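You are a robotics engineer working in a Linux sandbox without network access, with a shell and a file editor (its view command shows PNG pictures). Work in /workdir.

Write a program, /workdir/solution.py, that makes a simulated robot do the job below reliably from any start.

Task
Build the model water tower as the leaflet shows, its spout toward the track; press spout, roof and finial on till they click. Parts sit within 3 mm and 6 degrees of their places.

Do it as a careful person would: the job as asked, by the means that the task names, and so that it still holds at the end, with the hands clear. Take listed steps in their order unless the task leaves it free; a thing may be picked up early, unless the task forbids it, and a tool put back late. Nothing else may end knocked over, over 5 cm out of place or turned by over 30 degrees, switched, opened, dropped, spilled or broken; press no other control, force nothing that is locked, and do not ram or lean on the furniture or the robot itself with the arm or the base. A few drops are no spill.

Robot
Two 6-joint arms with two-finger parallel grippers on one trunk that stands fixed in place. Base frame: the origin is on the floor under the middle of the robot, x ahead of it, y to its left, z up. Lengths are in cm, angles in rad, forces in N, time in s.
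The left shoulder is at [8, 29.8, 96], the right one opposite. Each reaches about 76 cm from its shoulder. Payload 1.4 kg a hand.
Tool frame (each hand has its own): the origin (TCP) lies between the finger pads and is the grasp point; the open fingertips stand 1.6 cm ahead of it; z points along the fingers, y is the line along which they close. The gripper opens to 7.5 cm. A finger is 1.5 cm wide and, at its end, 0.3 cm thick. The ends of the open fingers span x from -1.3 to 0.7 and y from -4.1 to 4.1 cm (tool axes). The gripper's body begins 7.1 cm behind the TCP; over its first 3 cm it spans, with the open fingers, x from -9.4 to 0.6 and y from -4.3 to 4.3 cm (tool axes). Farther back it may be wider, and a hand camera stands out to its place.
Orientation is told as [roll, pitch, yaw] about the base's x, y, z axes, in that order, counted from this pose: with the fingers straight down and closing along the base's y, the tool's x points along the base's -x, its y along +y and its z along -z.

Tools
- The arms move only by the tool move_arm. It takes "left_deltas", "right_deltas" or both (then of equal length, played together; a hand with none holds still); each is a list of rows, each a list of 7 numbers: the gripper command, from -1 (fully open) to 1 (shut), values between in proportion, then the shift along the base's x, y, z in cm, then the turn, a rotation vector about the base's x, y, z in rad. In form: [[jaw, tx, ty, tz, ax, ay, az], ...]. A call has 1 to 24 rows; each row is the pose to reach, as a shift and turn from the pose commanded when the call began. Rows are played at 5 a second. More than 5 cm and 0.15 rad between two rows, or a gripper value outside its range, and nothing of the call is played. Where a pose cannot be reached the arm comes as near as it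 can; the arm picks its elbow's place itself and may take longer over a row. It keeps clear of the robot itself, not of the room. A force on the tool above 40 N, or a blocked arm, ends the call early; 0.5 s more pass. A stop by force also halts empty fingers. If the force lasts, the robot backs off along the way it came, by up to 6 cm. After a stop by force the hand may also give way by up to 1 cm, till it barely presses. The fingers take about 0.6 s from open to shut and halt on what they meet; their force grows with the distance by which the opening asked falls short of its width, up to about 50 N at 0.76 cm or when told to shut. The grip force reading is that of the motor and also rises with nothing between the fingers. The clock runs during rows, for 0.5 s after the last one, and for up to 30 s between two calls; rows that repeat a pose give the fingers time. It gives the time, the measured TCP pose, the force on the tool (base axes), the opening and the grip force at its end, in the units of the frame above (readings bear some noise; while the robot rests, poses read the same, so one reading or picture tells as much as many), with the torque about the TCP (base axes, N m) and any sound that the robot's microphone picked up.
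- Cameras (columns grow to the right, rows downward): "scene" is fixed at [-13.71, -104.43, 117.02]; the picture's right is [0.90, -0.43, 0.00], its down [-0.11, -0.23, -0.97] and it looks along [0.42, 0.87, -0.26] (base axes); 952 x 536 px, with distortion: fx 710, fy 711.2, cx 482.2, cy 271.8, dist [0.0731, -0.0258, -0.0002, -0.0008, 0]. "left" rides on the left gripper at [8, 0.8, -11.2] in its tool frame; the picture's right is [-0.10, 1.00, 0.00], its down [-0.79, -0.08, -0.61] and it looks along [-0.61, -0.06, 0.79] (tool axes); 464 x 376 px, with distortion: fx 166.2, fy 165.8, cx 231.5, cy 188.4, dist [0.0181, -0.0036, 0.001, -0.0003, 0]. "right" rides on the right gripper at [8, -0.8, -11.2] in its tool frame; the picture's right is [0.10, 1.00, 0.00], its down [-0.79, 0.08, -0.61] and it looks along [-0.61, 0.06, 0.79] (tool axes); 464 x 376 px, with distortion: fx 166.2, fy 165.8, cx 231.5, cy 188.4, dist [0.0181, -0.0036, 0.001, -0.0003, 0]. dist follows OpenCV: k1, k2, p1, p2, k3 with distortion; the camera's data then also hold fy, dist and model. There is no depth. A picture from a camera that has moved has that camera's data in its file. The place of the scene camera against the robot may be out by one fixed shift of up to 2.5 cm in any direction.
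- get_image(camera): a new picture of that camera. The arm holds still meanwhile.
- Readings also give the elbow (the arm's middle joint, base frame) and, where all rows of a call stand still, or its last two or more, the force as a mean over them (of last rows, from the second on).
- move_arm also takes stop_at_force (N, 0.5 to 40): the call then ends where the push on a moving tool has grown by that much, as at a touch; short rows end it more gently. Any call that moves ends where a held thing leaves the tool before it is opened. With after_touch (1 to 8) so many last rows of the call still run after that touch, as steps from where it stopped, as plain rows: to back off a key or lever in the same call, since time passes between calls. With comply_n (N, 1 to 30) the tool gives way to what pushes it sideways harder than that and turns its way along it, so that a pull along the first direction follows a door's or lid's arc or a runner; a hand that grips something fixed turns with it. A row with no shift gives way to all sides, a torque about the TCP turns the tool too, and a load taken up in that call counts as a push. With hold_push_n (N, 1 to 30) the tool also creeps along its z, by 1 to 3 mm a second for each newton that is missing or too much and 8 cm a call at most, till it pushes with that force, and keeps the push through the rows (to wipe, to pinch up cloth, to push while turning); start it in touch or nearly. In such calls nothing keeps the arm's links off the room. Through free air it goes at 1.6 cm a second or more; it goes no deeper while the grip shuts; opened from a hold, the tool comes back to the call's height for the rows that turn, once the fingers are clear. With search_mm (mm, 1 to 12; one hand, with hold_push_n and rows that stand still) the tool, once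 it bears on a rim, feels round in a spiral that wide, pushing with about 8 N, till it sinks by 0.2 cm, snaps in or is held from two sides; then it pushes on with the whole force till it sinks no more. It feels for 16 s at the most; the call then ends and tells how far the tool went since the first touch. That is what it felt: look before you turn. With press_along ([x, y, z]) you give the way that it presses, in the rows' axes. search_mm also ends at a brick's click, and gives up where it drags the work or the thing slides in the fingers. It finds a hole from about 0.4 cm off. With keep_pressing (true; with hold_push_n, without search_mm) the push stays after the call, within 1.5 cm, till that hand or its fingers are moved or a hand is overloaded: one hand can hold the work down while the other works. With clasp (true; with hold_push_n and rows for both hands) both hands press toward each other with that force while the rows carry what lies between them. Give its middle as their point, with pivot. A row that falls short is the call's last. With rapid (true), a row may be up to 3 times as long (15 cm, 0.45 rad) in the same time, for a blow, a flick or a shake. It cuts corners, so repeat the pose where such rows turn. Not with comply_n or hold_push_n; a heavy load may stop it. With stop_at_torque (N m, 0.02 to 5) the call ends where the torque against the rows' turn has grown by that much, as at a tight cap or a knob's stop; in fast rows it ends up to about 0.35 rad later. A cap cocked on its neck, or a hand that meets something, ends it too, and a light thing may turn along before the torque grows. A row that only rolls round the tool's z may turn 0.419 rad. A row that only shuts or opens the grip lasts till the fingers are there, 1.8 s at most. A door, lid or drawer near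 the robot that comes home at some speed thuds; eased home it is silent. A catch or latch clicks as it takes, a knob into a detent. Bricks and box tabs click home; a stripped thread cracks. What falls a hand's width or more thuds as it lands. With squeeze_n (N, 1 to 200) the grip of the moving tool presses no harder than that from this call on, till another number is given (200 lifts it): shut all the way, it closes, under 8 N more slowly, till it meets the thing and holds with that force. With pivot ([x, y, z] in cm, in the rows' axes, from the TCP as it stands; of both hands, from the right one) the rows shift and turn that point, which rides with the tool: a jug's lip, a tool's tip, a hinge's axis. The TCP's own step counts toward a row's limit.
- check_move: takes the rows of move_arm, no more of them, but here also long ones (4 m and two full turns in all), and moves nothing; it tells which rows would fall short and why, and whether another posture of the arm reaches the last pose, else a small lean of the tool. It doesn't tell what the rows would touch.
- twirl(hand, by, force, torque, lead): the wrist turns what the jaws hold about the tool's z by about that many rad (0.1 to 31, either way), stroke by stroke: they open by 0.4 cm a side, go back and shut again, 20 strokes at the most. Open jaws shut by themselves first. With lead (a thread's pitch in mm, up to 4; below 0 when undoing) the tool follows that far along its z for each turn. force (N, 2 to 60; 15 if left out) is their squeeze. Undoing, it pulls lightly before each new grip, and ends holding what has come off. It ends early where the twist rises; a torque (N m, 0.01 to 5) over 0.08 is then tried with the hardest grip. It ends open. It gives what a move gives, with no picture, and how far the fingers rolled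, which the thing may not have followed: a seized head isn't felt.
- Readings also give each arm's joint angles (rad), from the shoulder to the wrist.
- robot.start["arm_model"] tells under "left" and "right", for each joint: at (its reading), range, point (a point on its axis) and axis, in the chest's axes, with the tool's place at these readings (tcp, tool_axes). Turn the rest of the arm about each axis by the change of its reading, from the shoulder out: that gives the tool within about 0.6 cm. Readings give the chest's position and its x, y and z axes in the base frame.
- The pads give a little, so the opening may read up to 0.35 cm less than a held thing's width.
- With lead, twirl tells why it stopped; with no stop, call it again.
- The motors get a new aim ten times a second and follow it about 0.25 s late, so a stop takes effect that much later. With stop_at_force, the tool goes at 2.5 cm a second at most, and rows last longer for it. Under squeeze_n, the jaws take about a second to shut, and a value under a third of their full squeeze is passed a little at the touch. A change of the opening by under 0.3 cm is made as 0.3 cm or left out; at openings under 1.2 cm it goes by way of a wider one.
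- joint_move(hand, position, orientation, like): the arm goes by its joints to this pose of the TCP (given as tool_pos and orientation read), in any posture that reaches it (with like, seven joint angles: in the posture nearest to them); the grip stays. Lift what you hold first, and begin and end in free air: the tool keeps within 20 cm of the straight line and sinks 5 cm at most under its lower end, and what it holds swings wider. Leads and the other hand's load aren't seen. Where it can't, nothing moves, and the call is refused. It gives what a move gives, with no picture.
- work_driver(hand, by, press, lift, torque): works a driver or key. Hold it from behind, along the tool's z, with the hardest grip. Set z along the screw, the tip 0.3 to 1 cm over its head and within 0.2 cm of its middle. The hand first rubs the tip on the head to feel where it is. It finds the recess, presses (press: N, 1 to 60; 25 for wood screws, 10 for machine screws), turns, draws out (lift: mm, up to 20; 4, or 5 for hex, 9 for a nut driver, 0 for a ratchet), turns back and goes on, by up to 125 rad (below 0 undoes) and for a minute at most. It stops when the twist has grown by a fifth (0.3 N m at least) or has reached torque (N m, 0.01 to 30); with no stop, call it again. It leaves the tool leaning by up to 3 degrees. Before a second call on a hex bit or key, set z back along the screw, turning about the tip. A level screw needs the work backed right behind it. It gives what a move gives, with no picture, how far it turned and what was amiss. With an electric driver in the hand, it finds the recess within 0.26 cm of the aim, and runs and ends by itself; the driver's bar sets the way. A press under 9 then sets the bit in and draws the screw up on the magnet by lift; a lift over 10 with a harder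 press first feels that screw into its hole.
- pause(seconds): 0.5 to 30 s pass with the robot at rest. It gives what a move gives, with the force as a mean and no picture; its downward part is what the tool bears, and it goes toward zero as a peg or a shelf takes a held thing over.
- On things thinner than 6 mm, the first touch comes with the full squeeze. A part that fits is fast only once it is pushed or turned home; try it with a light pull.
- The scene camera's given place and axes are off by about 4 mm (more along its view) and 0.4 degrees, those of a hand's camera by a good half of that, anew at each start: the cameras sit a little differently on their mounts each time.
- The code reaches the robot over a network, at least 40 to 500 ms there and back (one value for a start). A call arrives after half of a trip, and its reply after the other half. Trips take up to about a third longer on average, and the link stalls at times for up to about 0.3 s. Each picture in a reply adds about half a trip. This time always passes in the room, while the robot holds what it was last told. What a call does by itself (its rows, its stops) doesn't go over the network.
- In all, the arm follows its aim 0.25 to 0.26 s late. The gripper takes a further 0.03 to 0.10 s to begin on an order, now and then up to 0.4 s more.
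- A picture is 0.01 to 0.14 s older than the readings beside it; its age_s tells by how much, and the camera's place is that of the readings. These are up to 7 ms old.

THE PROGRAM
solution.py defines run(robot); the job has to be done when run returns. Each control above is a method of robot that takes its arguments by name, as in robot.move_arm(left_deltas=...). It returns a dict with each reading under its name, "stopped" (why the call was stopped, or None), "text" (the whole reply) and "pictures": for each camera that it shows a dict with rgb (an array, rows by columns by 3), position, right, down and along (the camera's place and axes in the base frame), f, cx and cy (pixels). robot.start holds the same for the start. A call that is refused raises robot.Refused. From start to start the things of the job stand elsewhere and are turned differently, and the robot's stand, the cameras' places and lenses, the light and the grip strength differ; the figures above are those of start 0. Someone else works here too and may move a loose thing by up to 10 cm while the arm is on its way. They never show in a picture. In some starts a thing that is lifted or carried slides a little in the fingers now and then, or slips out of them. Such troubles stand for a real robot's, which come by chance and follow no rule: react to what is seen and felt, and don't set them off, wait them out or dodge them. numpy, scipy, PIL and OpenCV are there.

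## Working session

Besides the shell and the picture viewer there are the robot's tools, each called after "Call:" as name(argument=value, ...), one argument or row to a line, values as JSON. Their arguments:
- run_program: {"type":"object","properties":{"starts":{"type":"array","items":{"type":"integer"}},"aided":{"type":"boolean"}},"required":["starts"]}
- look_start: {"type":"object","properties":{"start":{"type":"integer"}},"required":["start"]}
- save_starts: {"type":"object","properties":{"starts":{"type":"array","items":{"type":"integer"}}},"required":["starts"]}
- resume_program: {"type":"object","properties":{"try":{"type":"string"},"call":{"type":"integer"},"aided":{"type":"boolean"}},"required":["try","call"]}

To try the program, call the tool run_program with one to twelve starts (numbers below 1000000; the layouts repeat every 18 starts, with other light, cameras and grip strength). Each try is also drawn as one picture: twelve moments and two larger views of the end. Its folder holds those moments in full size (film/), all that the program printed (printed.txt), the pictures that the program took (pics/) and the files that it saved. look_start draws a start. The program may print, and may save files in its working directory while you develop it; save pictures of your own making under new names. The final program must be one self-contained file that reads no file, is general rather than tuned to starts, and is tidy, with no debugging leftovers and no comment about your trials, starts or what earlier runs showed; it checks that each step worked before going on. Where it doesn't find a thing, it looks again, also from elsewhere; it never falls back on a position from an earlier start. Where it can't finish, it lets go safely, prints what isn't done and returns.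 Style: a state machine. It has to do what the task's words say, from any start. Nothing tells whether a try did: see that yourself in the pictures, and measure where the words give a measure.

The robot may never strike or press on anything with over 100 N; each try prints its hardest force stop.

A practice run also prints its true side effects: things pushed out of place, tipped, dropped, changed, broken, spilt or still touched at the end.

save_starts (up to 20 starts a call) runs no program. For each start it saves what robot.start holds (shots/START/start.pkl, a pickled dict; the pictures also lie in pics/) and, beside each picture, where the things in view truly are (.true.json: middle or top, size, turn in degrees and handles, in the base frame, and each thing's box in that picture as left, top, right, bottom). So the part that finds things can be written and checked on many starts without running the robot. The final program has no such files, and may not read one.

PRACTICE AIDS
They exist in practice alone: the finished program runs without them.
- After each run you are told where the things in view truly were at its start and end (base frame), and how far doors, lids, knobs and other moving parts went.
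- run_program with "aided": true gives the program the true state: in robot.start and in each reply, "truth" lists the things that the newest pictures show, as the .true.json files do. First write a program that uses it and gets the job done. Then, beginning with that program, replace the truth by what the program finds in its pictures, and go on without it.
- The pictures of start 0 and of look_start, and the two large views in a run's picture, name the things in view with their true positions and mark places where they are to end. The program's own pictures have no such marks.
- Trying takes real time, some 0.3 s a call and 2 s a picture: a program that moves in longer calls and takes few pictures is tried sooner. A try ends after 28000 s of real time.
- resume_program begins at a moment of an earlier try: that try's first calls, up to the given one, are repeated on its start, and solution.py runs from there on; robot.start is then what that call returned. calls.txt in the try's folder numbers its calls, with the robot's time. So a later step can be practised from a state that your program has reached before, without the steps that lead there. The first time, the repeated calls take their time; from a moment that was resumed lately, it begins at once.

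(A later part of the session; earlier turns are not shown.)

```bash
cd /workdir; ls; wc -l src/*; cat dev/dbg.py; cat dev/ed.py; cat dev/build.py
```

```text
dev
m.png
m1.png
m2.png
m3.png
m_casing.png
m_finial.png
m_roof.png
m_spout.png
pics
runs
shots
solution.py
src
src_bak1
src_bak2
src_bak3
src_bak4
src_bak5
src_bak6
start0
tmp
tt.py
      0 src/__pycache__
    192 src/a_geom.py
    179 src/b_shape.py
    253 src/c_view.py
    201 src/d_parts.py
    405 src/e_world.py
    277 src/f_move.py
    224 src/g_grasp.py
    309 src/h_find.py
      7 src/head.txt
    311 src/i_hands.py
    295 src/k_job.py
   2653 total
# ---- development only: logging, overlays, checkpoints
import pickle, os, time, sys, traceback
np.set_printoptions(precision=3, suppress=True, linewidth=200)
TRUE={'water tower footing':'footing','trestle parts rack':'trestle rack','tank parts rack':'tank rack','frost casing':'frost casing','trestle bent':'bent','tank platform':'platform','water tank':'tank','tank roof':'roof','roof finial':'finial','water spout':'spout','tower ladder':'ladder','water tower leaflet':'leaflet'}
class Rec:
    def __init__(s,r): s._r=r; s.start=r.start; s.n=0; s.truth={}; s.all={}
    def __getstate__(s): return dict(n=s.n,truth=s.truth,all=s.all)
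    def __getattr__(s,name):
        if name.startswith('_'): raise AttributeError(name)
        f=getattr(s._r,name)
        def g(**kw):
            r=f(**kw); s.n+=1
            for line in r.get('text','').split('\n'):
                if 'heard' in line.lower() or (r.get('stopped') and ':' not in line[:25]): print('   #%d TEXT'%s.n,line)
            now={}
            for t in r.get('truth') or []: now.setdefault(TRUE.get(t['name'],t['name']),[]).append((np.array(t['centre']),t['yaw'],t['tilt'],s.n))
            s.all.update(now)
            if now:
                with open('truth.pkl','ab') as fh: pickle.dump((s.n,now),fh)
            for t in r.get('truth') or []:
                k=TRUE.get(t['name'],t['name']); old=s.truth.get(k); c=np.array(t['centre'])
                held=any(a.load and a.load.name==k for a in s.world.arms)
                if old is not None and k in TRUE.values() and k!='bent' and not held and not old[1] and norm(c-old[0])>.45: print('   #%d TRUE MOVE'%s.n,k,old[0],c,t['yaw'],t['tilt'])
                s.truth[k]=(c,held,t['yaw'],t['tilt'])
            return r
        return g
def overlay(view,fits,bodies,px=300):
    pts=np.vstack([apply(b.pose,b.shape.vertices) for b in bodies[-1:]]); uv=view.project(pts)
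    m=(uv.max(0)+uv.min(0))/2; h=int(min(150,(uv.max(0)-uv.min(0)).max()*.6+22)); sc=px/(2*h)
    M=np.array([[-sc,0,px/2+sc*m[0]],[0,-sc,px/2+sc*m[1]]])
    im=cv2.warpAffine(view.rgb.astype(np.uint8),M,(px,px),flags=cv2.INTER_CUBIC); raw=im.copy()
    for b,f in fits.items():
        if not hasattr(f,'edges'): continue
        for uv,t in zip(view.project(apply(f.T,f.edges.local))@M[:,:2].T+M[:,2],f.trust): cv2.circle(im,tuple(int(v) for v in np.rint(uv*16)),14,(0,255,0) if t>0.5 else (255,255,0) if t>.2 else (255,0,255),-1,cv2.LINE_AA,4)
    return im,raw
_look=World.look
def fits_text(v): return ' '.join('%s[%s%.2f/%.0f%s]'%(b.name[-6:] if b.part.pinches else b.name[:3],'' if f.good else '!',f.match,f.count,' s%.0f'%f.surprise if f.surprise>9 else '') for b,f in v.fits.items() if f.count)
def true_error(w,rec,b):
    def err(x):
        c=[t for t in rec.all.get(x.name,[])]
        if not c: return None
        t=min(c,key=lambda t:norm(t[0]-x.centre)); return x.centre-t[0],t
    e,f=err(b),err(w.footing)
    if e is None or f is None or e[1][3]<rec.n-2: return ''
    return '%s err %s y%.0f t%.0f'%(b.name[-6:],(e[0]-f[0]).round(2),e[1][1]-f[1][1],e[1][2])
def look(self,arms,focus=()):
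    vs=_look(self,arms,focus); rec=arms[0].robot; n=rec.n-len(arms)
    for v in vs:
        n+=1; v.T=v.arm.camera
        print('   #%d look %s'%(n,v.arm.name[0]),fits_text(v))
        if focus:
            im,raw=overlay(v,v.fits,list(focus)); cv2.putText(im,'%d%s'%(n,v.arm.name[0]),(4,18),0,0.6,(255,255,0),2)
            os.makedirs('o',exist_ok=True); cv2.imwrite('o/%04d.jpg'%n,np.hstack([im,raw])[...,::-1],[1,90])
    more=[str(g) for g in self.gains if len(g)>7]+[true_error(self,rec,b) for b in list(focus)[-1:]]
    if any(more): print('        ',*more)
    return vs
World.look=look
PARTS={p.name:p for p in list(globals().values()) if isinstance(p,Part)}
G=globals()
class Pk(pickle.Pickler):
    def persistent_id(s,o):
        if isinstance(o,Part): return ('p',o.name)
        if isinstance(o,Shape):
            for p in PARTS.values():
                if p.shape is o: return ('s',p.name)
        if isinstance(o,type) and G.get(o.__name__) is o and o.__module__==Part.__module__: return ('c',o.__name__)
        if isinstance(o,Plan): return ('n',None)
        if isinstance(o,np.ndarray) and o.ndim==3 and o.size>400000: return ('n',None)
class Up(pickle.Unpickler):
    def persistent_load(s,i): return None if i[0]=='n' else G[i[1]] if i[0]=='c' else PARTS[i[1]] if i[0]=='p' else PARTS[i[1]].shape
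_load=Up.load
def _upgraded(s):
    r=_load(s); w=r[0] if isinstance(r,tuple) else r
    fresh=leaflet_steps(w)
    for st,f in zip(w.steps,fresh):
        for k,v in f.__dict__.items():
            if not hasattr(st,k): setattr(st,k,v)
    for k,v in dict(unsure=False).items():
        if not hasattr(w,k): setattr(w,k,v)
    return r
Up.load=_upgraded
def _step_state(s): return {k:v for k,v in s.__dict__.items() if k!='spiral'}
Step.__getstate__=_step_state
def entering(self,state):
    rec=self.arms[0].robot
    print('== %d %s %s  cpu %.0f'%(rec.n,state.name,self.body.name if self.body else '',time.process_time()))
    if state.name in ('PLAN','CHOOSE') and self.body and self.body.T is not None and self.body.name in rec.truth and not self.body.holder and self.body.name!='bent':
        t=rec.truth[self.body.name]; print('      truth',t[0],t[2:],'est',self.body.centre,'%.0f %.0f'%(np.degrees(yaw_of(self.body.T)),np.degrees(angle(self.body.T[:3,2],Z))))
    if state.name in ('SURVEY','CHOOSE','PLAN','EXAMINE','FIT','PRESS','RELEASE','CHECK','RECOVER'):
        tr=self.trouble; self.trouble=None if state.name!='RECOVER' or isinstance(tr,Missing) else tr
        with open('ck%04d.pkl'%rec.n,'wb') as f: Pk(f).dump((self,state.name if state.name!='RECOVER' else 'SURVEY'))
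        self.trouble=tr
    sys.stdout.flush()
Builder.entering=entering
def _hold_state(s): return {k:v for k,v in s.__dict__.items()}
def _spot_state(s): return dict(T=s.T,entry=s.entry)
Spot.__getstate__=_spot_state
_print=print
def print(*a,**k):
    with open('log.txt','a') as f: _print(*a,file=f,**k)
    if a and isinstance(a[0],str) and not a[0].startswith((' ','==')): _print('#%d'%REC[0].n,*a,**k)
REC=[]
def run(robot):
    if RESUME:
        w,state=Up(open(RESUME,'rb')).load(); rec=w.arms[0].robot; rec._r=robot; rec.start=robot.start; state=State[state]
    else:
        rec=Rec(robot); w=Builder(rec); state=State.SURVEY
    rec.world=w; REC.append(rec)
    if STOP:
        old=Builder.entering
        def ent(self,state):
            old(self,state)
            if state.name=='CHOOSE' and sum(s.done for s in self.steps)>=STOP: raise KeyboardInterrupt
        Builder.entering=ent
    try: w.build(state)
    except KeyboardInterrupt: print('stopped for the test')
"""tiny editing helper"""
def sub(name,old,new):
    import glob
    f=glob.glob('/workdir/src/%s_*.py'%name)[0]; s=open(f).read()
    assert s.count(old)==1,(name,s.count(old),old)
    open(f,'w').write(s.replace(old,new))
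def cut(name,a,b,new):
    import glob
    f=glob.glob('/workdir/src/%s_*.py'%name)[0]; s=open(f).read()
    assert s.count(a)==1,(name,s.count(a),a)
    i=s.index(a); j=s.index(b,i) if b else len(s)
    open(f,'w').write(s[:i]+new+s[j:])
"""python dev/build.py [final | RUN@CALL] [stop=N] : writes solution.py"""
import sys,glob,re
args=sys.argv[1:]; final='final' in args
imports,body=set(),[]
for f in sorted(glob.glob('/workdir/src/[a-z]_*.py')):
    out=[]
    for line in open(f).read().split('\n'):
        if re.match(r'from [a-z]_\w+ import \*',line): continue
        if re.match(r'(import|from) \w',line): imports.add(line); continue
        if line.endswith('#DBG') and final: continue
        out.append(line)
    body.append('\n'.join(out).strip('\n'))
std=sorted((i for i in imports if not re.search('cv2|numpy|scipy',i)),key=lambda i:(i.startswith('from'),i)); third=sorted(imports-set(std),key=lambda i:(i.startswith('from'),i))
text=open('/workdir/src/head.txt').read()+'\n'.join(std)+'\n\n'+'\n'.join(third)+'\n\n'+'\n\n\n'.join(body)+'\n'
if not final:
    res=next((a for a in args if '@' in a),None); stop=next((int(a[5:]) for a in args if a.startswith('stop=')),0)
    if res: r,c=res.split('@'); res=glob.glob('/workdir/runs/%s*'%r)[0]+'/ck%04d.pkl'%int(c)
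    text+='\nRESUME=%r\nSTOP=%r\n'%(res,stop)+open('/workdir/dev/dbg.py').read()
open(next((a[4:] for a in args if a.startswith('out=')),'/workdir/solution.py'),'w').write(text)wc: src/__pycache__: Is a directory
```

```bash
cd /workdir; cat src/k_job.py
```

```text
from i_hands import *
from enum import Enum
from functools import lru_cache, partial

# ----------------------------------------------------------------------------
# The state machine
# ----------------------------------------------------------------------------
State = Enum("State", "SURVEY CHOOSE INSPECT PLAN TAKE EXAMINE SET_DOWN FIT REGRIP PRESS RELEASE CHECK RECOVER FINISH")
MOST_TROUBLES = 16


class Builder(Hands):
    """Each state has a method of its name that does its work and gives the next state.

    step is the leaflet's step in hand, body the part that is worked on, hold the grip that the next state uses;
    unsure tells that it could not be made out how the body sits in the fingers.
    """

    def __init__(self, robot):
        super().__init__(robot)
        self.steps = leaflet_steps(self)
        self.step = self.body = self.hold = self.trouble = None
        self.troubles, self.surveys, self.straightenings, self.unsure = 0, 0, 0, False

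    def build(self, state=State.SURVEY):
        while state:
            self.entering(state)  #DBG
            try:
                state = getattr(self, "on_" + state.name.lower())()
            except Exception as trouble:
                print("%s: %s" % (state.name.lower(), trouble))
                isinstance(trouble, Trouble) or print("CRASH " + traceback.format_exc())  #DBG
                if type(trouble) is Trouble and self.hold:
                    self.step.failed.append(self.hold)
                self.trouble, self.troubles = trouble, self.troubles + (0.5 if isinstance(trouble, Outdated) else 1)
                state = State.RECOVER if self.troubles <= MOST_TROUBLES else State.FINISH
            if self.snapped and self.step and self.step.click:
                self.step.clicked = True
            self.snapped = False

    # -- finding things
    def on_survey(self):
        """Looks the whole table over and finds what is not where it was believed to be."""
        views = []
        if not self.surveys:
            for arm in self.arms:
                views.append(self.photograph(arm))
                self.measure_fingers(views[-1])
        self.surveys += 1
        views += self.overview(self.surveys > 1)
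        unseen = [body for body in self.landmarks + [self.leaflet] if not self.review(body, views, ((22, -48), (85, 52)))]
        for view, body in itertools.product(views, self.landmarks):
            if body not in unseen:
                self.measure(view, body)
        if unseen and unseen[0] in self.landmarks:
            raise Missing(unseen[0])
        right, left = self.trestle_rack.T[1, 3], self.tank_rack.T[1, 3]
        self.wall = left + 31
        for body, slot in zip(self.bents + self.parts[-1:], RACK_SLOTS):
            if body.T is None and not self.step:
                self.plug(body, self.trestle_rack, self.trestle_rack.T @ slot, spread(0.1, 0.02))
        for body in sorted(self.parts, key=lambda body: (not body.base, -body.shape.radius * (body.part is not CASING or 0.7))):
            if not body.holder and not self.review(body, views, ((20, right - 18), (68, left + 22))):
                body.T, body.base = None, None
        return State.SURVEY if self.surveys == 1 and len(self.known()) < len(self.bodies) else State.CHOOSE

    def review(self, body, views, area):
        """Checks that the body is where it was; if not, looks for it, and takes what is plugged into it along.
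        Tells whether its place is known."""
        gone = body.T is None
        if not gone:
            near = sorted(views, key=lambda view: norm(view.T[:3, 3] - body.centre))[:4]
            self.follow(near, body)
            fits, gone = [view.fits[body] for view in near], absent(near, body)
            print("      review", body.name, " ".join("%.2f/%.0f%s" % (f.match, f.count, "" if f.good else "!") for f in fits))  #DBG
            if not gone and (body.base or overall(fits) > 0.55 or not body.part.pinches and overall(fits) > 0.45):
                return True
        before, riders = self.snapshot(), [(rider, inv(body.T) @ rider.T) for rider in self.stack(body)[1:]]
        for rider, _ in riders:
            rider.T = None
        due = body is self.body and all(base.T is not None for base in self.step.bases)
        if not self.locate(body, views, area, self.step.seat if due else None):
            self.restore(before)
            return not gone or bool(riders) and bool(body.part.pinches)
        for rider, T in riders:
            self.plug(rider, rider.base, body.T @ T, spread(0.05, 0.01))
        return True

    def on_choose(self):
        """Picks the first step that is not done, the body for it, and what it needs."""
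        self.hold = None
        for step in self.steps:
            if step.body and not step.body.base:
                step.body, step.clicked = None, False
        step = next((step for step in self.steps if not step.done), None)
        if step is None:
            if abs(self.lean) < 0.22 or self.straightenings == 3:
                return State.FINISH
            self.straightenings += 1
            step = max(self.steps, key=lambda step: step.seat[2, 3])
        held = next((arm.load for arm in self.arms if arm.load), None)
        spare = [body for body in self.parts if body.part is step.part and all(body is not s.body for s in self.steps)]
        self.step, self.body = step, held or step.body or min(spare, key=lambda body: body.T is None)
        if step.body and not step.checked:
            self.body = step.body
            return State.CHECK
        if self.body.T is None:
            raise Missing(self.body)
        return State.EXAMINE if held else State.REGRIP if step.body else State.INSPECT

    def on_inspect(self):
        """Takes a close look at the body and its neighbours, with the hand above it in case it is moved."""
        body, views, believed = self.body, [], self.body.centre
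        floor = TABLE_Z if body.base else apply(body.T, body.shape.vertices)[:, 2].max() - 1
        for _ in range(2):
            views.append(self.close_view(body, views, (0.75, 1.05), floor=floor))
        area = believed[:2] - body.shape.radius - 2, believed[:2] + body.shape.radius + 2
        near_seat = norm(believed - apply(self.step.seat, body.shape.centre)) < 2
        if not (self.review(body, views, area) if body.base else
                self.locate(body, views, area, self.step.seat if near_seat else None)):
            body.T, body.base = None, None
            body.decoys.append(believed)
            raise Missing(body)
        if norm(body.centre - believed) > 2.5:
            raise Outdated("the %s has moved" % body.name)
        if self.step.sits(body):
            return self.count_in(body)
        if not body.base:
            self.rest(body)
        for other in self.known([body]):
            if other in self.parts and not other.base and norm(other.centre - body.centre) < 12:
                self.follow(views, other)
        if body.part is CASING:
            self.tell_ends(body, views)
        return State.PLAN

    def tell_ends(self, casing, views):
        """Looks at the casing from more sides till it is clear which end is its foot."""
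        evidence = sum(self.siding(view, casing) for view in views)
        rises = (0.3, 0.5) if abs(casing.T[2, 2]) > 0.7 else (1.0, 1.3)
        while abs(evidence) < 1 and len(views) < 6:
            views.append(self.close_view(casing, views[-2:], rises, [casing]))
            evidence += self.siding(views[-1], casing)
        print("      upright", evidence, casing.T[:3, 2])  #DBG
        if evidence + 0.4 * casing.T[2, 2] < 0:
            self.reframe(casing, pose(rot(np.pi * X), casing.shape.high[2] * Z))

    # -- moving a part
    def on_plan(self):
        """Finds the holds that bring the body to its seat, or else to a free place."""
        body, step, self.hold = self.body, self.step, None
        plan = Plan(self, body, step.failed, grips_of(body.part))
        holds = plan.to_seat(step.seat, step.entry) if body.part is step.part and not self.unsure else None
        self.unsure = False
        direct = bool(holds) and len(holds) == 2
        if holds is None:
            holds, self.troubles = plan.to_station(), self.troubles + 1
        if holds is None or self.troubles > MOST_TROUBLES:
            raise Trouble("there is no way to move the %s" % body.name)
        print("   plan", [(h.arm.name, h.tool[:3, 3].round(1), h.tool[:3, 2].round(2), float(h.width), h.opening and float(h.opening)) for h in holds], getattr(plan, "cost", None))  #DBG
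        self.hold = holds[bool(body.holder)]
        return State.TAKE if not body.holder else State.FIT if direct else State.SET_DOWN

    def on_take(self):
        self.take(self.body, self.hold)
        doubt = math.sqrt(self.cov.diagonal()[self.body.slot[:3]].sum())
        return State.EXAMINE if doubt > 0.16 else State.PLAN

    def on_examine(self):
        """Finds out, with the other hand's camera, how the body sits in the fingers."""
        body, arm = self.body, self.body.holder
        self.hold_up(arm)
        views = self.look([arm])
        for _ in range(2):
            views.append(self.close_view(body, views, (0.45, 0.75, 1.05)))
        self.loosen(body, SLIPPED)
        self.unsure = not self.locate_held(body, views)
        return State.PLAN

    def on_set_down(self):
        self.set_down(self.body, self.hold)
        return State.CHOOSE

    def on_fit(self):
        step, body = self.step, self.body
        self.fit(body, self.hold, step)
        step.body, step.checked, body.base = body, False, step.base
        steep = self.hold.arm.tool[2, 2] < -0.8 and step.part is not SPOUT
        return State.PRESS if step.to_press and steep and not self.snapped else State.RELEASE

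    def on_regrip(self):
        """Takes hold of a fitted body from above."""
        self.sway(0.1)
        holds = Plan(self, self.body, self.step.failed, press_grips(self.body.part), 0 * Z).in_place()
        if holds is None:
            self.step.presses += 1
            raise Trouble("there is no way to press the %s" % self.body.name)
        self.hold = holds[0]
        print("   plan", [(h.arm.name, h.tool[:3, 3].round(1), h.tool[:3, 2].round(2), h.width, h.opening) for h in holds[:1]])  #DBG
        if self.body.part is not SPOUT:
            self.grasp(self.body, self.hold)
            self.body.base = self.step.base
        return State.PRESS

    def on_press(self):
        step, body = self.step, self.body
        step.checked = False
        if body.holder:
            self.bear(body.holder, body.centre)
        else:
            self.pinch_home(body, self.hold)
        self.loosen(body, spread([0.05, 0.05, 0.1], 0.01))
        if not self.snapped:
            step.presses += 1
            step.failed.append(self.hold)
        return State.RELEASE if body.holder else State.CHECK

    def on_release(self):
        if self.platform.base and self.body.part is not LADDER:
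            self.straighten(self.hold.arm, self.step)
        self.release(self.body, self.hold)
        self.sway(0.15)
        return State.CHECK

    def on_check(self):
        """Looks whether the body sits in its seat; if it does not, it counts as loose again."""
        step, body, self.hold = self.step, self.body, None
        focus = [self.platform] * bool(self.platform.base) + step.bases + [body]
        near = [arm for arm in self.arms if norm(arm.camera[:3, 3] - body.centre) < 30]
        views = self.look(near, focus) if near else []
        print("  check", step.offset(body), "lean %.2f" % self.lean)  #DBG
        while len(views) < 2 or len(views) < 5 and not (seen(views, body) and step.sits(body)):
            self.loosen(body, ROCKED * (len(views) > 1))
            views.append(self.close_view(body, views[-2:], LOW_RISES, focus, step.anchors))
            print("  check", step.offset(body), "lean %.2f" % self.lean)  #DBG
        if not seen(views, body):
            body.base = None
            raise Missing(body)
        if not step.sits(body) and not step.clicked:
            body.base = None
            raise Trouble("the %s does not sit in its place" % body.name)
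        return self.count_in(body)

    def count_in(self, body):
        step = self.step
        step.body, step.checked, body.base = body, True, step.base
        self.tie(body, step.base, nudged(body.T, -step.offset(body)), spread([0.05, 0.05, 0.12], 0.03))
        return State.CHOOSE

    # -- when things go wrong, and the end
    def free_hands(self):
        """Eases both hands off, lets go of what is fitted, and gets them out of whatever they are near."""
        for arm in sorted(self.arms, key=lambda arm: not arm.load):
            near = Room(self, arm, [arm.load]).clearance(arm.q, arm.width, self.load_of(arm)) < 0.8
            if near or norm(gap(arm.sent, arm.read)[:3]) > 0.5:
                self.glide(arm, arm.read, 0.5)
            if arm.load and arm.load.base:
                opening = arm.width + 0.8
                self.let_go(arm.load)
                self.withdraw(arm, opening)
            elif near and arm.load:
                self.glide(arm, shifted(arm.sent, 1.5 * Z), 0.5)
            elif near:
                self.withdraw(arm, arm.width + 0.6)

    def on_recover(self):
        self.hold, missing = None, isinstance(self.trouble, Missing)
        if self.step and not isinstance(self.trouble, Outdated):
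            touched = any(norm(arm.tool[:3, 3] - self.step.seat[:3, 3]) < 14 for arm in self.arms)
            for step in self.steps:
                if touched and step.body in self.step.bases + [self.body]:
                    step.checked = False
            self.sway(0.2 * touched)
        self.free_hands()
        return State.SURVEY if missing or not self.step else State.CHOOSE

    def on_finish(self):
        """Sets down what a hand still holds, takes both hands clear, and tells what is not done."""
        for action in [self.free_hands] + [partial(act, arm) for act in (self.put_away, self.park) for arm in self.arms]:
            try:
                action()
            except Exception as trouble:
                print("finish: %s" % trouble)
        undone = [step.part.name + (" (no click heard)" if step.done else "") for step in self.steps
                  if not step.done or step.click and not step.clicked]
        print("not done: " + ", ".join(undone) if undone else "the water tower is built")

    def put_away(self, arm):
        holds = arm.load and Plan(self, arm.load, [], grips_of(arm.load.part)).to_station()
        if holds:
            self.set_down(arm.load, holds[1])


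def run(robot):
    Builder(robot).build()
```

```bash
cd /workdir; cat src/i_hands.py
```

```text
from h_find import *

# ----------------------------------------------------------------------------
# The leaflet's steps
# ----------------------------------------------------------------------------
MOST_PRESSES = 4


class Step:
    """One part goes onto others: its origin comes to lie at point (in their frames), turned as the footing is.

    mouth is how deep the joint is, side where the part comes from, click whether it is pressed on.
    body is the one that has been put there, checked whether it was seen to sit;
    failed are the holds that went wrong, watched the camera that saw it miss the joint.
    """

    def __init__(self, world, part, onto, point, mouth, side=0.0, click=False):
        self.part, self.point, self.mouth, self.side, self.click = part, np.array(point, float), mouth, side, click
        self.footing, self.bases = world.footing, [body for body in world.bodies if body.part is onto]
        self.base = self.bases[0] if len(self.bases) == 1 else self.footing
        self.anchors = list(dict.fromkeys(self.bases + [self.footing]))
        self.body, self.checked, self.clicked, self.presses = None, False, False, 0
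        self.failed, self.watched, self.spiral = [], [], itertools.cycle(range(1, 13))

    @property
    def to_press(self):
        return self.click and not self.clicked and self.presses < MOST_PRESSES

    @property
    def done(self):
        return bool(self.body) and self.checked and not self.to_press

    @property
    def seat(self):
        return pose(self.footing.T[:3, :3], np.mean([apply(base.T, self.point) for base in self.bases], 0))

    @property
    def entry(self):
        return self.footing.T[:3, :3] @ [0, self.side, self.mouth + 1.7]

    def offset(self, body):
        """The nudge from the seat to the body, the part's symmetries apart."""
        off = min((gap(self.seat, body.pose @ twin) for twin in self.part.twins), key=lambda off: norm(off[3:]))
        return off * [1, 1, 1, 1, 1, not self.part.round]

    def sits(self, body):
        off, proud = self.offset(body), 0.15 * (self.click and not self.clicked)
        return norm(off[:2]) < 0.3 and -0.3 < off[2] < 0.25 + proud and norm(off[3:]) < 0.1 + proud

    def aims(self):
        """Where to aim the part beside its seat (cm, cm, rad of yaw): straight, then on along a widening spiral."""
        vertices = self.part.shape.vertices
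        foot = np.linalg.norm(vertices[vertices[:, 2] < 0.1], axis=1).max()
        yield from (np.zeros(3), np.zeros(3))
        for i in itertools.islice(self.spiral, 6):
            yield np.r_[0.06 * math.sqrt(i) * rot(2.4 * i * Z)[:2, 0], 0.04 / foot * (i % 3 - 1)]


def leaflet_steps(world):
    return [Step(world, CASING, FOOTING, (0, 0, -0.8), 0.8),
            Step(world, BENT, FOOTING, (0, -2.1, -0.8), 0.8, side=-1.2),
            Step(world, BENT, FOOTING, (0, 2.1, -0.8), 0.8, side=1.2),
            Step(world, PLATFORM, BENT, (0, 0, BENT_HEIGHT), 0.62),
            Step(world, SPOUT, PLATFORM, (0, -3.9, 0.78), 0.87, click=True),
            Step(world, TANK, PLATFORM, (0, 0, 0.78), 0.72, side=0.6),
            Step(world, ROOF, TANK, (0, 0, 4.26), 0.7, click=True),
            Step(world, FINIAL, ROOF, (0, 0, 3.04), 0.46, click=True),
            Step(world, LADDER, FOOTING, (0, 3.7, -0.8), 0.8, side=1.2)]


# ----------------------------------------------------------------------------
# Taking a part, setting it down, fitting it and pressing it home
# ----------------------------------------------------------------------------
JOINT_STIFFNESS = np.array([300, 355, 320, 15, 15, 12]) * 100.0  # N cm / rad
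CLICK_FORCE = 30.0
OVERHANG = np.array([0, -2.5, 0])  # on the edge about which the platform tips under a load on the spout's peg
LOW_RISES = (0.3, 0.55, 0.85)


class Hands(Finder):
    def glide(self, arm, command, fastest):
        start = arm.sent
        self.send(arm, eased(lambda s: between(start, command, s), fastest) + [command])

    def steer(self, arm, T, fastest):
        """Moves the command by as much as the tool lacks of T."""
        self.glide(arm, nudged(arm.sent, gap(arm.tool, T)), fastest)

    def settle(self, arm, command):
        """Comes down to the command from a little above and from one side,
        which takes up the joints' play always the same way."""
        start, above = arm.sent, shifted(command, 0.25 * Z)
        aside = arm.kin.forward(arm.kin.inverse(above) + [0.007, 0, 0, 0, 0, 0])
        rows = [shifted(start, (above[2, 3] - start[2, 3]) * s * Z) for s in (0.5, 1) if start[2, 3] < above[2, 3] - 0.4]
        rows += eased(lambda s: between(rows[-1] if rows else start, aside, s), 0.8)
        self.send(arm, rows + [aside, above, shifted(command, 0.1 * Z), command, command])

    def unload(self, arm):
        self.glide(arm, shifted(arm.sent, max(arm.read[2, 3] - arm.sent[2, 3], 0) * Z), 0.5)

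    def withdraw(self, arm, opening, **options):
        self.set_jaws(arm, opening, **options)
        self.glide(arm, backed(arm.sent, STAND_OFF), 0.7)

    def keep_to(self, hold, tool):
        off = gap(hold.tool, tool)
        if norm(off[:3]) > 0.7 or norm(off[3:]) > 0.15:
            raise Outdated("the plan for the %s hand is out of date" % hold.arm.name)

    # -- taking and leaving
    def reach(self, body, hold):
        """Brings the open fingers to the hold, steering by the hand's pictures."""
        arm = hold.arm

        def goal():
            return body.pose @ hold.twin @ hold.grip

        def check():
            self.expect([arm], [body])
            self.keep_to(hold, goal())

        self.approach(arm, backed(goal(), STAND_OFF), [body], hold.opening)
        self.keep_to(hold, goal())
        self.travel(arm, backed(goal(), STAND_OFF), hold.opening)
        check()
        self.straight(arm, backed(goal(), 1.5))
        check()
        for _ in range(3):
            self.steer(arm, goal(), 0.6)
            check()
            print("  grasp error", gap(arm.tool, goal()))  #DBG
            if norm(gap(arm.tool, goal())[:3]) < 0.12:
                break

    def grasp(self, body, hold):
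        arm = hold.arm
        self.reach(body, hold)
        held, closing = inv(arm.tool) @ body.pose, (hold.twin @ hold.grip)[:3, 1]
        centred = pose(turn_onto(held[:3, :3] @ closing, Y)) @ held
        centred[1, 3] -= apply(centred @ hold.twin, hold.grip[:3, 3])[1]
        self.set_jaws(arm, 0, squeeze_n=15)
        self.set_jaws(arm, 0, squeeze_n=200)
        print("  shut", arm.width, hold.width, arm.force)  #DBG
        if not -0.4 < arm.width - hold.width < 0.2 or arm.width < 0.05:
            self.withdraw(arm, max(hold.opening, arm.width + 0.6))
            self.loosen(body, body.leeway)
            raise Trouble("the fingers did not shut on the %s as they should" % body.name)
        self.put(body, centred, spread([0.12, 0.05, 0.12], [0.02, 0.04, 0.02]), arm)

    def take(self, body, hold):
        self.grasp(body, hold)
        self.glide(hold.arm, shifted(hold.arm.sent, hold.spot.entry), 0.5)
        self.look([hold.arm], [body])

    def release(self, body, hold):
        self.unload(hold.arm)
        self.let_go(body)
        self.loosen(body, spread(0.08, 0.03))
        self.withdraw(hold.arm, hold.opening)

    def set_down(self, body, hold):
        arm = hold.arm

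        def tool(height):
            return shifted(hold.spot.T, height * Z) @ hold.twin @ inv(body.T)

        self.travel(arm, tool(2.5))
        self.look([arm], [body])
        self.keep_to(hold, tool(0))
        self.straight(arm, tool(0.6))
        self.look([arm], [body])
        self.settle(arm, nudged(arm.sent, gap(arm.tool, tool(0.25))))
        self.steer(arm, tool(-0.3), 0.15)
        print("  lowered", gap(arm.sent, arm.read)[:3], arm.force, gap(tool(0), arm.tool))  #DBG
        self.release(body, hold)

    # -- fitting
    def watch(self, arm, step, tools):
        """Brings the other arm's camera to where it best sees the held part over its seat,
        clear of this arm's tool poses to come."""
        other, joints = self.other(arm), [arm.joints(T, -1) for T in tools]
        room = Room(self, other)
        for q in joints:
            room.add_arm(arm, q, min(arm.width + 1.5, OPEN))
        with self.supposing({arm: (joints[0], arm.width)}):
            cameras = [(arm, arm.camera)] + step.watched
            T = self.viewpoint(room, arm.load, step.anchors, step.seat[:3, 3] + step.mouth * Z, cameras, LOW_RISES)
        if T is None:
            self.park(other)
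        else:
            self.travel(other, T, OPEN)

    def look_both(self, arm, bodies):
        return self.expect([self.other(arm), arm], bodies)

    def peck(self, arm, step, free):
        """Lowers the held part, which has so much free way to the joint's mouth; tells whether it went in."""
        hover, level = arm.sent, arm.read[2, 3]
        for over in (0.15, 0.4, 0.7):
            self.glide(arm, shifted(hover, -(free + over) * Z), 0.5)
            sunk = level - free - arm.read[2, 3]
            print("     over", over, "sunk %.2f" % sunk, arm.force)  #DBG
            if sunk > 0.3:
                self.glide(arm, shifted(hover, -(free + step.mouth + 0.3) * Z), 0.4)
                sunk = level - free - arm.read[2, 3]
                print("     home sunk %.2f" % sunk, arm.force)  #DBG
                return sunk > step.mouth - 0.25 - 0.1 * step.click
        return False

    def peck_lightly(self, arm, step, free):
        """The same over the platform's overhang, which gives way unfelt: there the pictures tell of a touch."""
        body, platform, hover, level = arm.load, self.platform, arm.sent, self.platform.T
        tipping = carry(platform.centre - apply(level, OVERHANG)) @ np.r_[0, 0, 0, level[:3, 0]]
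        for over in np.arange(0.05, step.mouth + 0.2, 0.12):
            self.glide(arm, shifted(hover, -(free + over) * Z), 0.2)
            self.loosen(platform, 0.06 ** 2 * np.outer(tipping, tipping))
            self.look_both(arm, [platform, body])
            tipped, sunk = gap(level, platform.T)[3:] @ tipping[3:], step.mouth - step.offset(body)[2]
            print("     over %.2f sunk %.2f tipped %.3f" % (over, sunk, tipped), arm.force)  #DBG
            if tipped > 0.05 or sunk > step.mouth - 0.25:
                break
        self.loosen(platform, (0.01 + tipped ** 2) * np.outer(tipping, tipping))
        self.tie(platform, None, level, spread(0.1, [0.01, 0.01, 0.03]))
        return sunk > 0.3

    def fit(self, body, hold, step):
        """Brings the held body over its seat and puts it in."""
        arm, both = hold.arm, step.bases + [body]

        def tool(shift, aim=np.zeros(3)):
            return nudged(step.seat, np.r_[shift + np.r_[aim[:2], 0], 0, 0, aim[2]]) @ hold.twin @ inv(body.T)

        def above(height, aim=np.zeros(3)):
            return tool((step.mouth + height) * Z, aim)

        def check():
            self.look_both(arm, both)
            self.keep_to(hold, tool(0 * Z))
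            if arm.read[2, 3] - arm.sent[2, 3] > 0.5:
                raise Trouble("the %s meets something above its seat" % body.name)

        self.sway(0.1)
        self.approach(arm, tool(step.entry), both)
        self.travel(arm, tool(step.entry))
        self.watch(arm, step, [above(0.3), backed(tool(0 * Z), STAND_OFF)])
        check()
        self.straight(arm, above(0.9))
        check()
        self.settle(arm, nudged(arm.sent, gap(arm.tool, above(0.45))))
        check()
        hover, last = nudged(arm.sent, gap(arm.tool, above(0.25))), np.zeros(3)
        for aim in step.aims():
            hover = nudged(hover, gap(above(0.25, last), above(0.25, aim)))
            for _ in range(5):
                self.settle(arm, hover)
                check()
                hover, last = nudged(hover, 0.6 * gap(arm.tool, above(0.25, aim))), aim
                print("  hover", aim, step.offset(body))  #DBG
                if norm(step.offset(body)[:2] - aim[:2]) < 0.08:
                    break
            peck = self.peck_lightly if step.part is SPOUT else self.peck
            went_in = peck(arm, step, step.offset(body)[2] - step.mouth)
            self.loosen(body, spread(0.02, 0.006))
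            self.loosen(self.footing, SLID / 100)
            self.sway(0.15)
            if went_in:
                return
            step.watched = [(self.other(arm), self.other(arm).camera)]
        self.straight(arm, above(1.5))
        raise Trouble("the %s does not go in" % body.name)

    def straighten(self, arm, step):
        """With the top of the tower in hand, moves it till the trestle stands upright."""
        self.unload(arm)
        for _ in range(3):
            self.look([self.other(arm), arm], [self.platform] + step.bases)
            print("  lean %.2f" % self.lean)  #DBG
            if abs(self.lean) < 0.15:
                break
            self.glide(arm, shifted(arm.sent, -self.lean * self.footing.T[:3, 1]), 0.15)
            self.sway(self.lean)

    # -- pressing
    def bear(self, arm, point):
        """Bears straight down at point, harder and harder, till a click is heard; then eases off.
        Each joint is commanded as far beyond its place as it gives under that force."""
        start = arm.read

        def command(force):
            q = arm.kin.inverse(shifted(start, min(arm.read[2, 3] - start[2, 3], 0) * Z))
            points, axes, _ = arm.chain(q)
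            return arm.kin.forward(q - force * np.cross(axes, point - points)[:, 2] / JOINT_STIFFNESS)

        for force in np.arange(4, CLICK_FORCE + 4, 4):
            self.glide(arm, command(force), 0.4)
            drift = gap(start, arm.read)
            print("     bear", arm.name, force, arm.force, drift)  #DBG
            if self.snapped or arm.force[2] > CLICK_FORCE or norm(drift[:2]) > 0.7 or drift[2] < -2:
                break
        self.glide(arm, command(0), 0.4)
        self.sway(0.2)

    def pinch_home(self, body, hold):
        """Shuts the fingers on the body and what it stands on, harder and harder, till a click is heard."""
        self.reach(body, hold)
        for squeeze in (12, 25, 45):
            if not self.snapped:
                self.set_jaws(hold.arm, 0, squeeze_n=squeeze)
                print("     pinch", squeeze, hold.arm.width, hold.arm.force)  #DBG
        self.withdraw(hold.arm, hold.opening, squeeze_n=200)
        self.sway(0.3)
```

```bash
cd /workdir; cat src/g_grasp.py
```

```text
from f_move import *
from scipy import ndimage

# ----------------------------------------------------------------------------
# Which hand takes a part how, and where it must be set down on the way to change the grip
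# ----------------------------------------------------------------------------
STAND_OFF = 3.5
LIFT = 2.5 * Z
HAND_CORNERS = hand_shape(3.0, True).vertices


@lru_cache(maxsize=None)
def grips_of(part):
    """All ways to hold a part: the tool's pose in the part's frame, the width there, and a cost."""
    found = []
    for point, axis, width, cost in part.pinches:
        mirrored = len(part.twins) > 1 and not point[0] and not axis[2]
        for closing in [axis] if mirrored else [axis, -axis]:
            for lean in np.radians([0] if part.round and axis[2] else np.arange(-180, 180, 6)):
                fingers = rot(closing * lean) @ (X if axis[2] else -Z)
                for depth, extra in ((0.6, 0.0), (1.2, 0.6), (1.45, 4.0 if part.round else 1.8)):
                    T = pose(tool_axes(closing, fingers), point - depth * fingers)
                    if hand_shape(width + 0.3).distance(T, part.skin).min() > 0.04:
                        found.append((T, width, cost + extra))
    return found


def press_grips(part):
    """The grips that are steep enough to bear down on a fitted part. The spout stands on the platform's overhang,
    which would tip: it is pinched home instead, with one finger on its top and the other under the deck's edge."""
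    if part is not SPOUT:
        return [(T, width, cost + 6 * (1 + T[2, 2])) for T, width, cost in grips_of(part) if T[2, 2] < -0.65]
    found, top, edge = [], np.array([0, 0.57, 3.0]), np.array([0, -0.7, -0.93])
    for tilt, swing, sense in itertools.product((0.32, 0.45, 0.58, 0.71), np.radians(np.arange(-84, 85, 6)), (1, -1)):
        axis, ahead = rot(-tilt * X) @ Z, rot(-tilt * X) @ Y
        R = tool_axes(sense * axis, rot(swing * axis) @ ahead)
        span = (top - edge) @ R
        across = 0.05 - max(span[0], 0)
        on_finger = [across, -span[1] / 2, min(0.8, 1.6 + 1.2 * across)]
        found.append((pose(R, edge + 0.1 * Z - R @ on_finger), abs(span[1]), 12 * (tilt - 0.32) ** 2 + 0.5 * swing ** 2))
    return found


class Ground:
    """The height of the table, with the things of a scene on it, between two corners."""

    def __init__(self, scene, low, high):
        self.low, grid = np.array(low), np.mgrid[low[0]:high[0]:0.5, low[1]:high[1]:0.5].transpose(1, 2, 0)
        self.points = np.dstack([grid, np.full(grid.shape[:2], TABLE_Z)])
        eye = self.points.mean((0, 1)) + 5000 * Z
        rays = unit(self.points.reshape(-1, 3) - eye)
        for shape, T in scene:
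            top = eye[2] + rays[:, 2] * shape.cast(T, eye, rays)[0]
            self.points[..., 2] = np.maximum(self.points[..., 2], top.reshape(grid.shape[:2]))

    def lift(self, part, poses):
        """How far the part must be raised from each pose to lie on the ground."""
        points = part.skin[::len(part.skin) // 60 + 1] @ poses[:, :3, :3].transpose(0, 2, 1) + poses[:, None, :3, 3]
        under = lookup(self.points[..., 2].T, (points[..., :2] - self.low) / 0.5, cv2.INTER_NEAREST)
        return np.percentile(under - points[..., 2], 97, axis=1)


class Spot:
    """A pose T at which a part is taken or left; entry is the shift by which it comes and goes.

    cost[arm, grip, twin] starts as a hopeful guess and is made exact, where needed, by verify.
    """

    def __init__(self, plan, T, entry=LIFT, toll=0.0):
        self.plan, self.T, self.entry, self.toll = plan, T, entry, toll
        self.tools = tools = T @ plan.twins[None] @ plan.grips[:, None]
        backed, raised = tools.copy(), tools.copy()
        backed[..., :3, 3] -= STAND_OFF * tools[..., :3, 2]
        raised[..., :3, 3] += entry
        lean = np.arccos(np.clip(-tools[..., 2, 2], -1, 1))
        above = lean < 1.7
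        above[above] = (tools[above][:, 2, :3] @ HAND_CORNERS.T).min(-1) + tools[above][:, 2, 3] > TABLE_Z + 0.1
        self.cost, least = np.full((2,) + lean.shape, np.inf), np.full(lean.shape, 0.05)
        if plan.body.holder:
            least[0] = 0
        for cost, arm in zip(self.cost, plan.arms):
            slack = arm.slack(np.stack([tools[above], backed[above], raised[above]])).min(0)
            strain = 0.6 * lean[above] ** 2 + np.interp(slack, [0, 0.13, 0.3], [2.8, 0.85, 0])
            cost[above] = np.where(slack > least[above], strain, np.inf)
            for hold in plan.failed:
                if hold.arm is arm and norm(hold.tool[:3, 3] - T[:3, 3]) < 15:
                    cost += 4 * np.exp(-((tools - hold.tool) ** 2 * [8, 8, 8, 0.1]).sum((-1, -2)))
        self.openings = {}

    def verify(self, index):
        """Checks the hand against the part and what stands around, and picks how far it opens there."""
        plan, T = self.plan, self.tools[index[1:]]
        arm, room, grip, width = plan.arms[index[0]], plan.rooms[index[0]], plan.grips[index[1]], plan.widths[index[1]]
        cost, self.openings[index] = np.inf, None
        for margin in (0.85, 0.5, 0.3):
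            opening = min(width + 2 * margin, OPEN)
            clear = min(hand_shape(round(opening, 2)).distance(backed(grip, back), plan.body.part.skin).min() + 0.1
                        for back in (0, 1, 2))
            for P, w in ((T, opening), (backed(T, STAND_OFF / 2), opening), (backed(T, STAND_OFF), opening),
                         (shifted(T, self.entry), width if self.entry.any() else opening)):
                if clear > 0.08:
                    clear = min(clear, room.clearance(arm.joints(P, -1), w))
            extra = 2.5 * max(0.7 - clear, 0) + (0.85 - margin) ** 2 + 2 * (clear < 0.2)
            if clear > 0.08 and extra < cost:
                cost, self.openings[index] = extra, opening
            if clear < -1 or clear > margin - 0.2:
                break
        self.cost[index] += cost


class Hold:
    """One hand's grip on a part at a spot. The part lies there at spot.T @ twin, the tool at that @ grip."""

    def __init__(self, spot, index):
        plan = spot.plan
        self.spot, self.arm, self.twin = spot, plan.arms[index[0]], plan.twins[index[2]]
        self.grip, self.width = plan.grips[index[1]], plan.widths[index[1]]
        self.tool, self.opening = spot.tools[index[1:]], spot.openings[index]


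class Plan:
    """The search for the holds (take, leave, take, leave, ...) that bring a body from where it lies or is held
    to another pose. It shuns those like the failed ones."""

    def __init__(self, world, body, failed, grips, lift=LIFT):
        self.world, self.body, self.arms, self.failed = world, body, world.arms, failed
        self.rooms = [Room(world, arm, [body], partner=False) for arm in world.arms]
        present = [(inv(body.T), body.holder.width, 0.0)] if body.holder else []
        self.grips, self.widths, self.costs = (np.array(column) for column in zip(*present + grips))
        self.twins = np.array(body.part.twins)
        self.source = Spot(self, body.pose, lift)
        if body.holder:
            index = (world.arms.index(body.holder), 0, 0)
            self.source.cost[:] = np.inf
            self.source.cost[index], self.source.openings[index] = 0.0, None

    def to_seat(self, seat, entry):
        target = Spot(self, seat, entry)
        holds, cost = self.route([], 1, target)
        if cost > 6:
            stations = self.stations()
            for legs in (2, 3, 4):
                if cost > 5 * legs - 4:
                    holds, cost = min((holds, cost), self.route(stations, legs, target), key=lambda way: way[1])
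        self.cost = cost  #DBG
        return holds

    def to_station(self):
        """The holds that bring the body to any free place; at worst it is left there turned as it is."""
        start, turn = self.source.cost.min(-1), pose(self.source.T[:3, :3])
        spots = sorted(self.stations(), key=lambda spot: spot.toll + (start + spot.cost.min(-1)).min())[:40]
        points = apply(turn, self.body.shape.vertices)
        under = np.append(points.mean(0)[:2], points[:, 2].min())
        spots += [Spot(self, shifted(turn, place - under + up * Z)) for up in (0, 1) for place in self.places()]
        return next(filter(None, (self.route([], 1, spot)[0] for spot in spots)), None)

    def in_place(self):
        return self.route([], 1, self.source)[0]

    def places(self):
        """Level places on the table or a rack with the most room around them, far apart."""
        racks = [self.world.trestle_rack.centre[1], self.world.tank_rack.centre[1]]
        points = Ground(self.world.scene([self.body]), (20, min(racks) - 14), (70, max(racks) + 14)).points
        grid, height = points[..., :2], points[..., 2]
        offsets = np.hypot(*np.mgrid[-24:25, -24:25]) / 2
        under = offsets < self.body.shape.radius + 0.6
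        level = ndimage.maximum_filter(height, footprint=under) - ndimage.minimum_filter(height, footprint=under) < 0.25
        crowd = ndimage.grey_dilation(height, structure=-0.3 * offsets) - height
        cost = np.where(level & (height < TABLE_Z + 2.3), crowd + 0.06 * np.abs(grid[..., 0] - 38), np.inf)
        cost[(grid[..., 0] < 27) | (grid[..., 0] > 56) | (np.abs(grid[..., 1] - np.mean(racks)) > np.ptp(racks) / 2 + 8)] = np.inf
        cost += 0.025 * np.abs(grid[..., 1]) + 1.0 * (height > TABLE_Z + 1.2)
        found = []
        while len(found) < 4 and cost.min() < np.inf:
            best = np.unravel_index(cost.argmin(), cost.shape)
            found.append(np.append(grid[best], height[best]))
            cost[np.linalg.norm(grid - grid[best], axis=-1) < 11] = np.inf
        return found

    def stations(self):
        part, spots = self.body.part, []
        for place in self.places():
            for rest, margin in part.rests:
                upright = abs(rest[2, 2]) > 0.99
                toll = 3 + 0.25 / margin + (part.round and not upright) * part.shape.radius
                for yaw in np.arange(0, 2 * np.pi / (len(part.twins) if upright else 1) - 0.01, np.pi / 6):
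                    spots.append(Spot(self, at(*place, yaw) @ rest, toll=toll))
        return spots

    def route(self, stations, legs, target):
        """The cheapest holds for so many carries, and their cost."""
        spots = [self.source] + stations + [target]
        best = np.array([spot.cost.min(-1).ravel() for spot in spots])
        tolls, grip_cost = np.array([spot.toll for spot in stations]), np.tile(self.costs, 2)
        regrip_cost = grip_cost.copy()
        if self.body.holder:
            regrip_cost[::len(self.grips)] = np.inf
        for _ in range(2500 if stations or legs == 1 else 0):
            held, trail = best[0] + grip_cost, []
            for _ in range(legs - 1):
                arriving = held + best[1:-1]
                leaving = (arriving.min(1) + tolls)[:, None] + best[1:-1] + regrip_cost
                held = leaving.min(0)
                trail.append((arriving.argmin(1), leaving.argmin(0)))
            node = int((held + best[-1]).argmin())
            total = held[node] + best[-1, node]
            if total == np.inf:
                break
            steps = [(len(spots) - 1, node)]
            for came_by, came_from in trail[::-1]:
                station = came_from[node]
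                steps += [(station + 1, node), (station + 1, came_by[station])]
                node = came_by[station]
            holds = []
            for i, node in [(0, node)] + steps[::-1]:
                index = divmod(int(node), len(self.grips))
                index += (int(spots[i].cost[index].argmin()),)
                if index not in spots[i].openings:
                    spots[i].verify(index)
                    best[i, node] = spots[i].cost[index[:2]].min()
                    break
                holds.append(Hold(spots[i], index))
            else:
                return holds, total
        return None, np.inf
```

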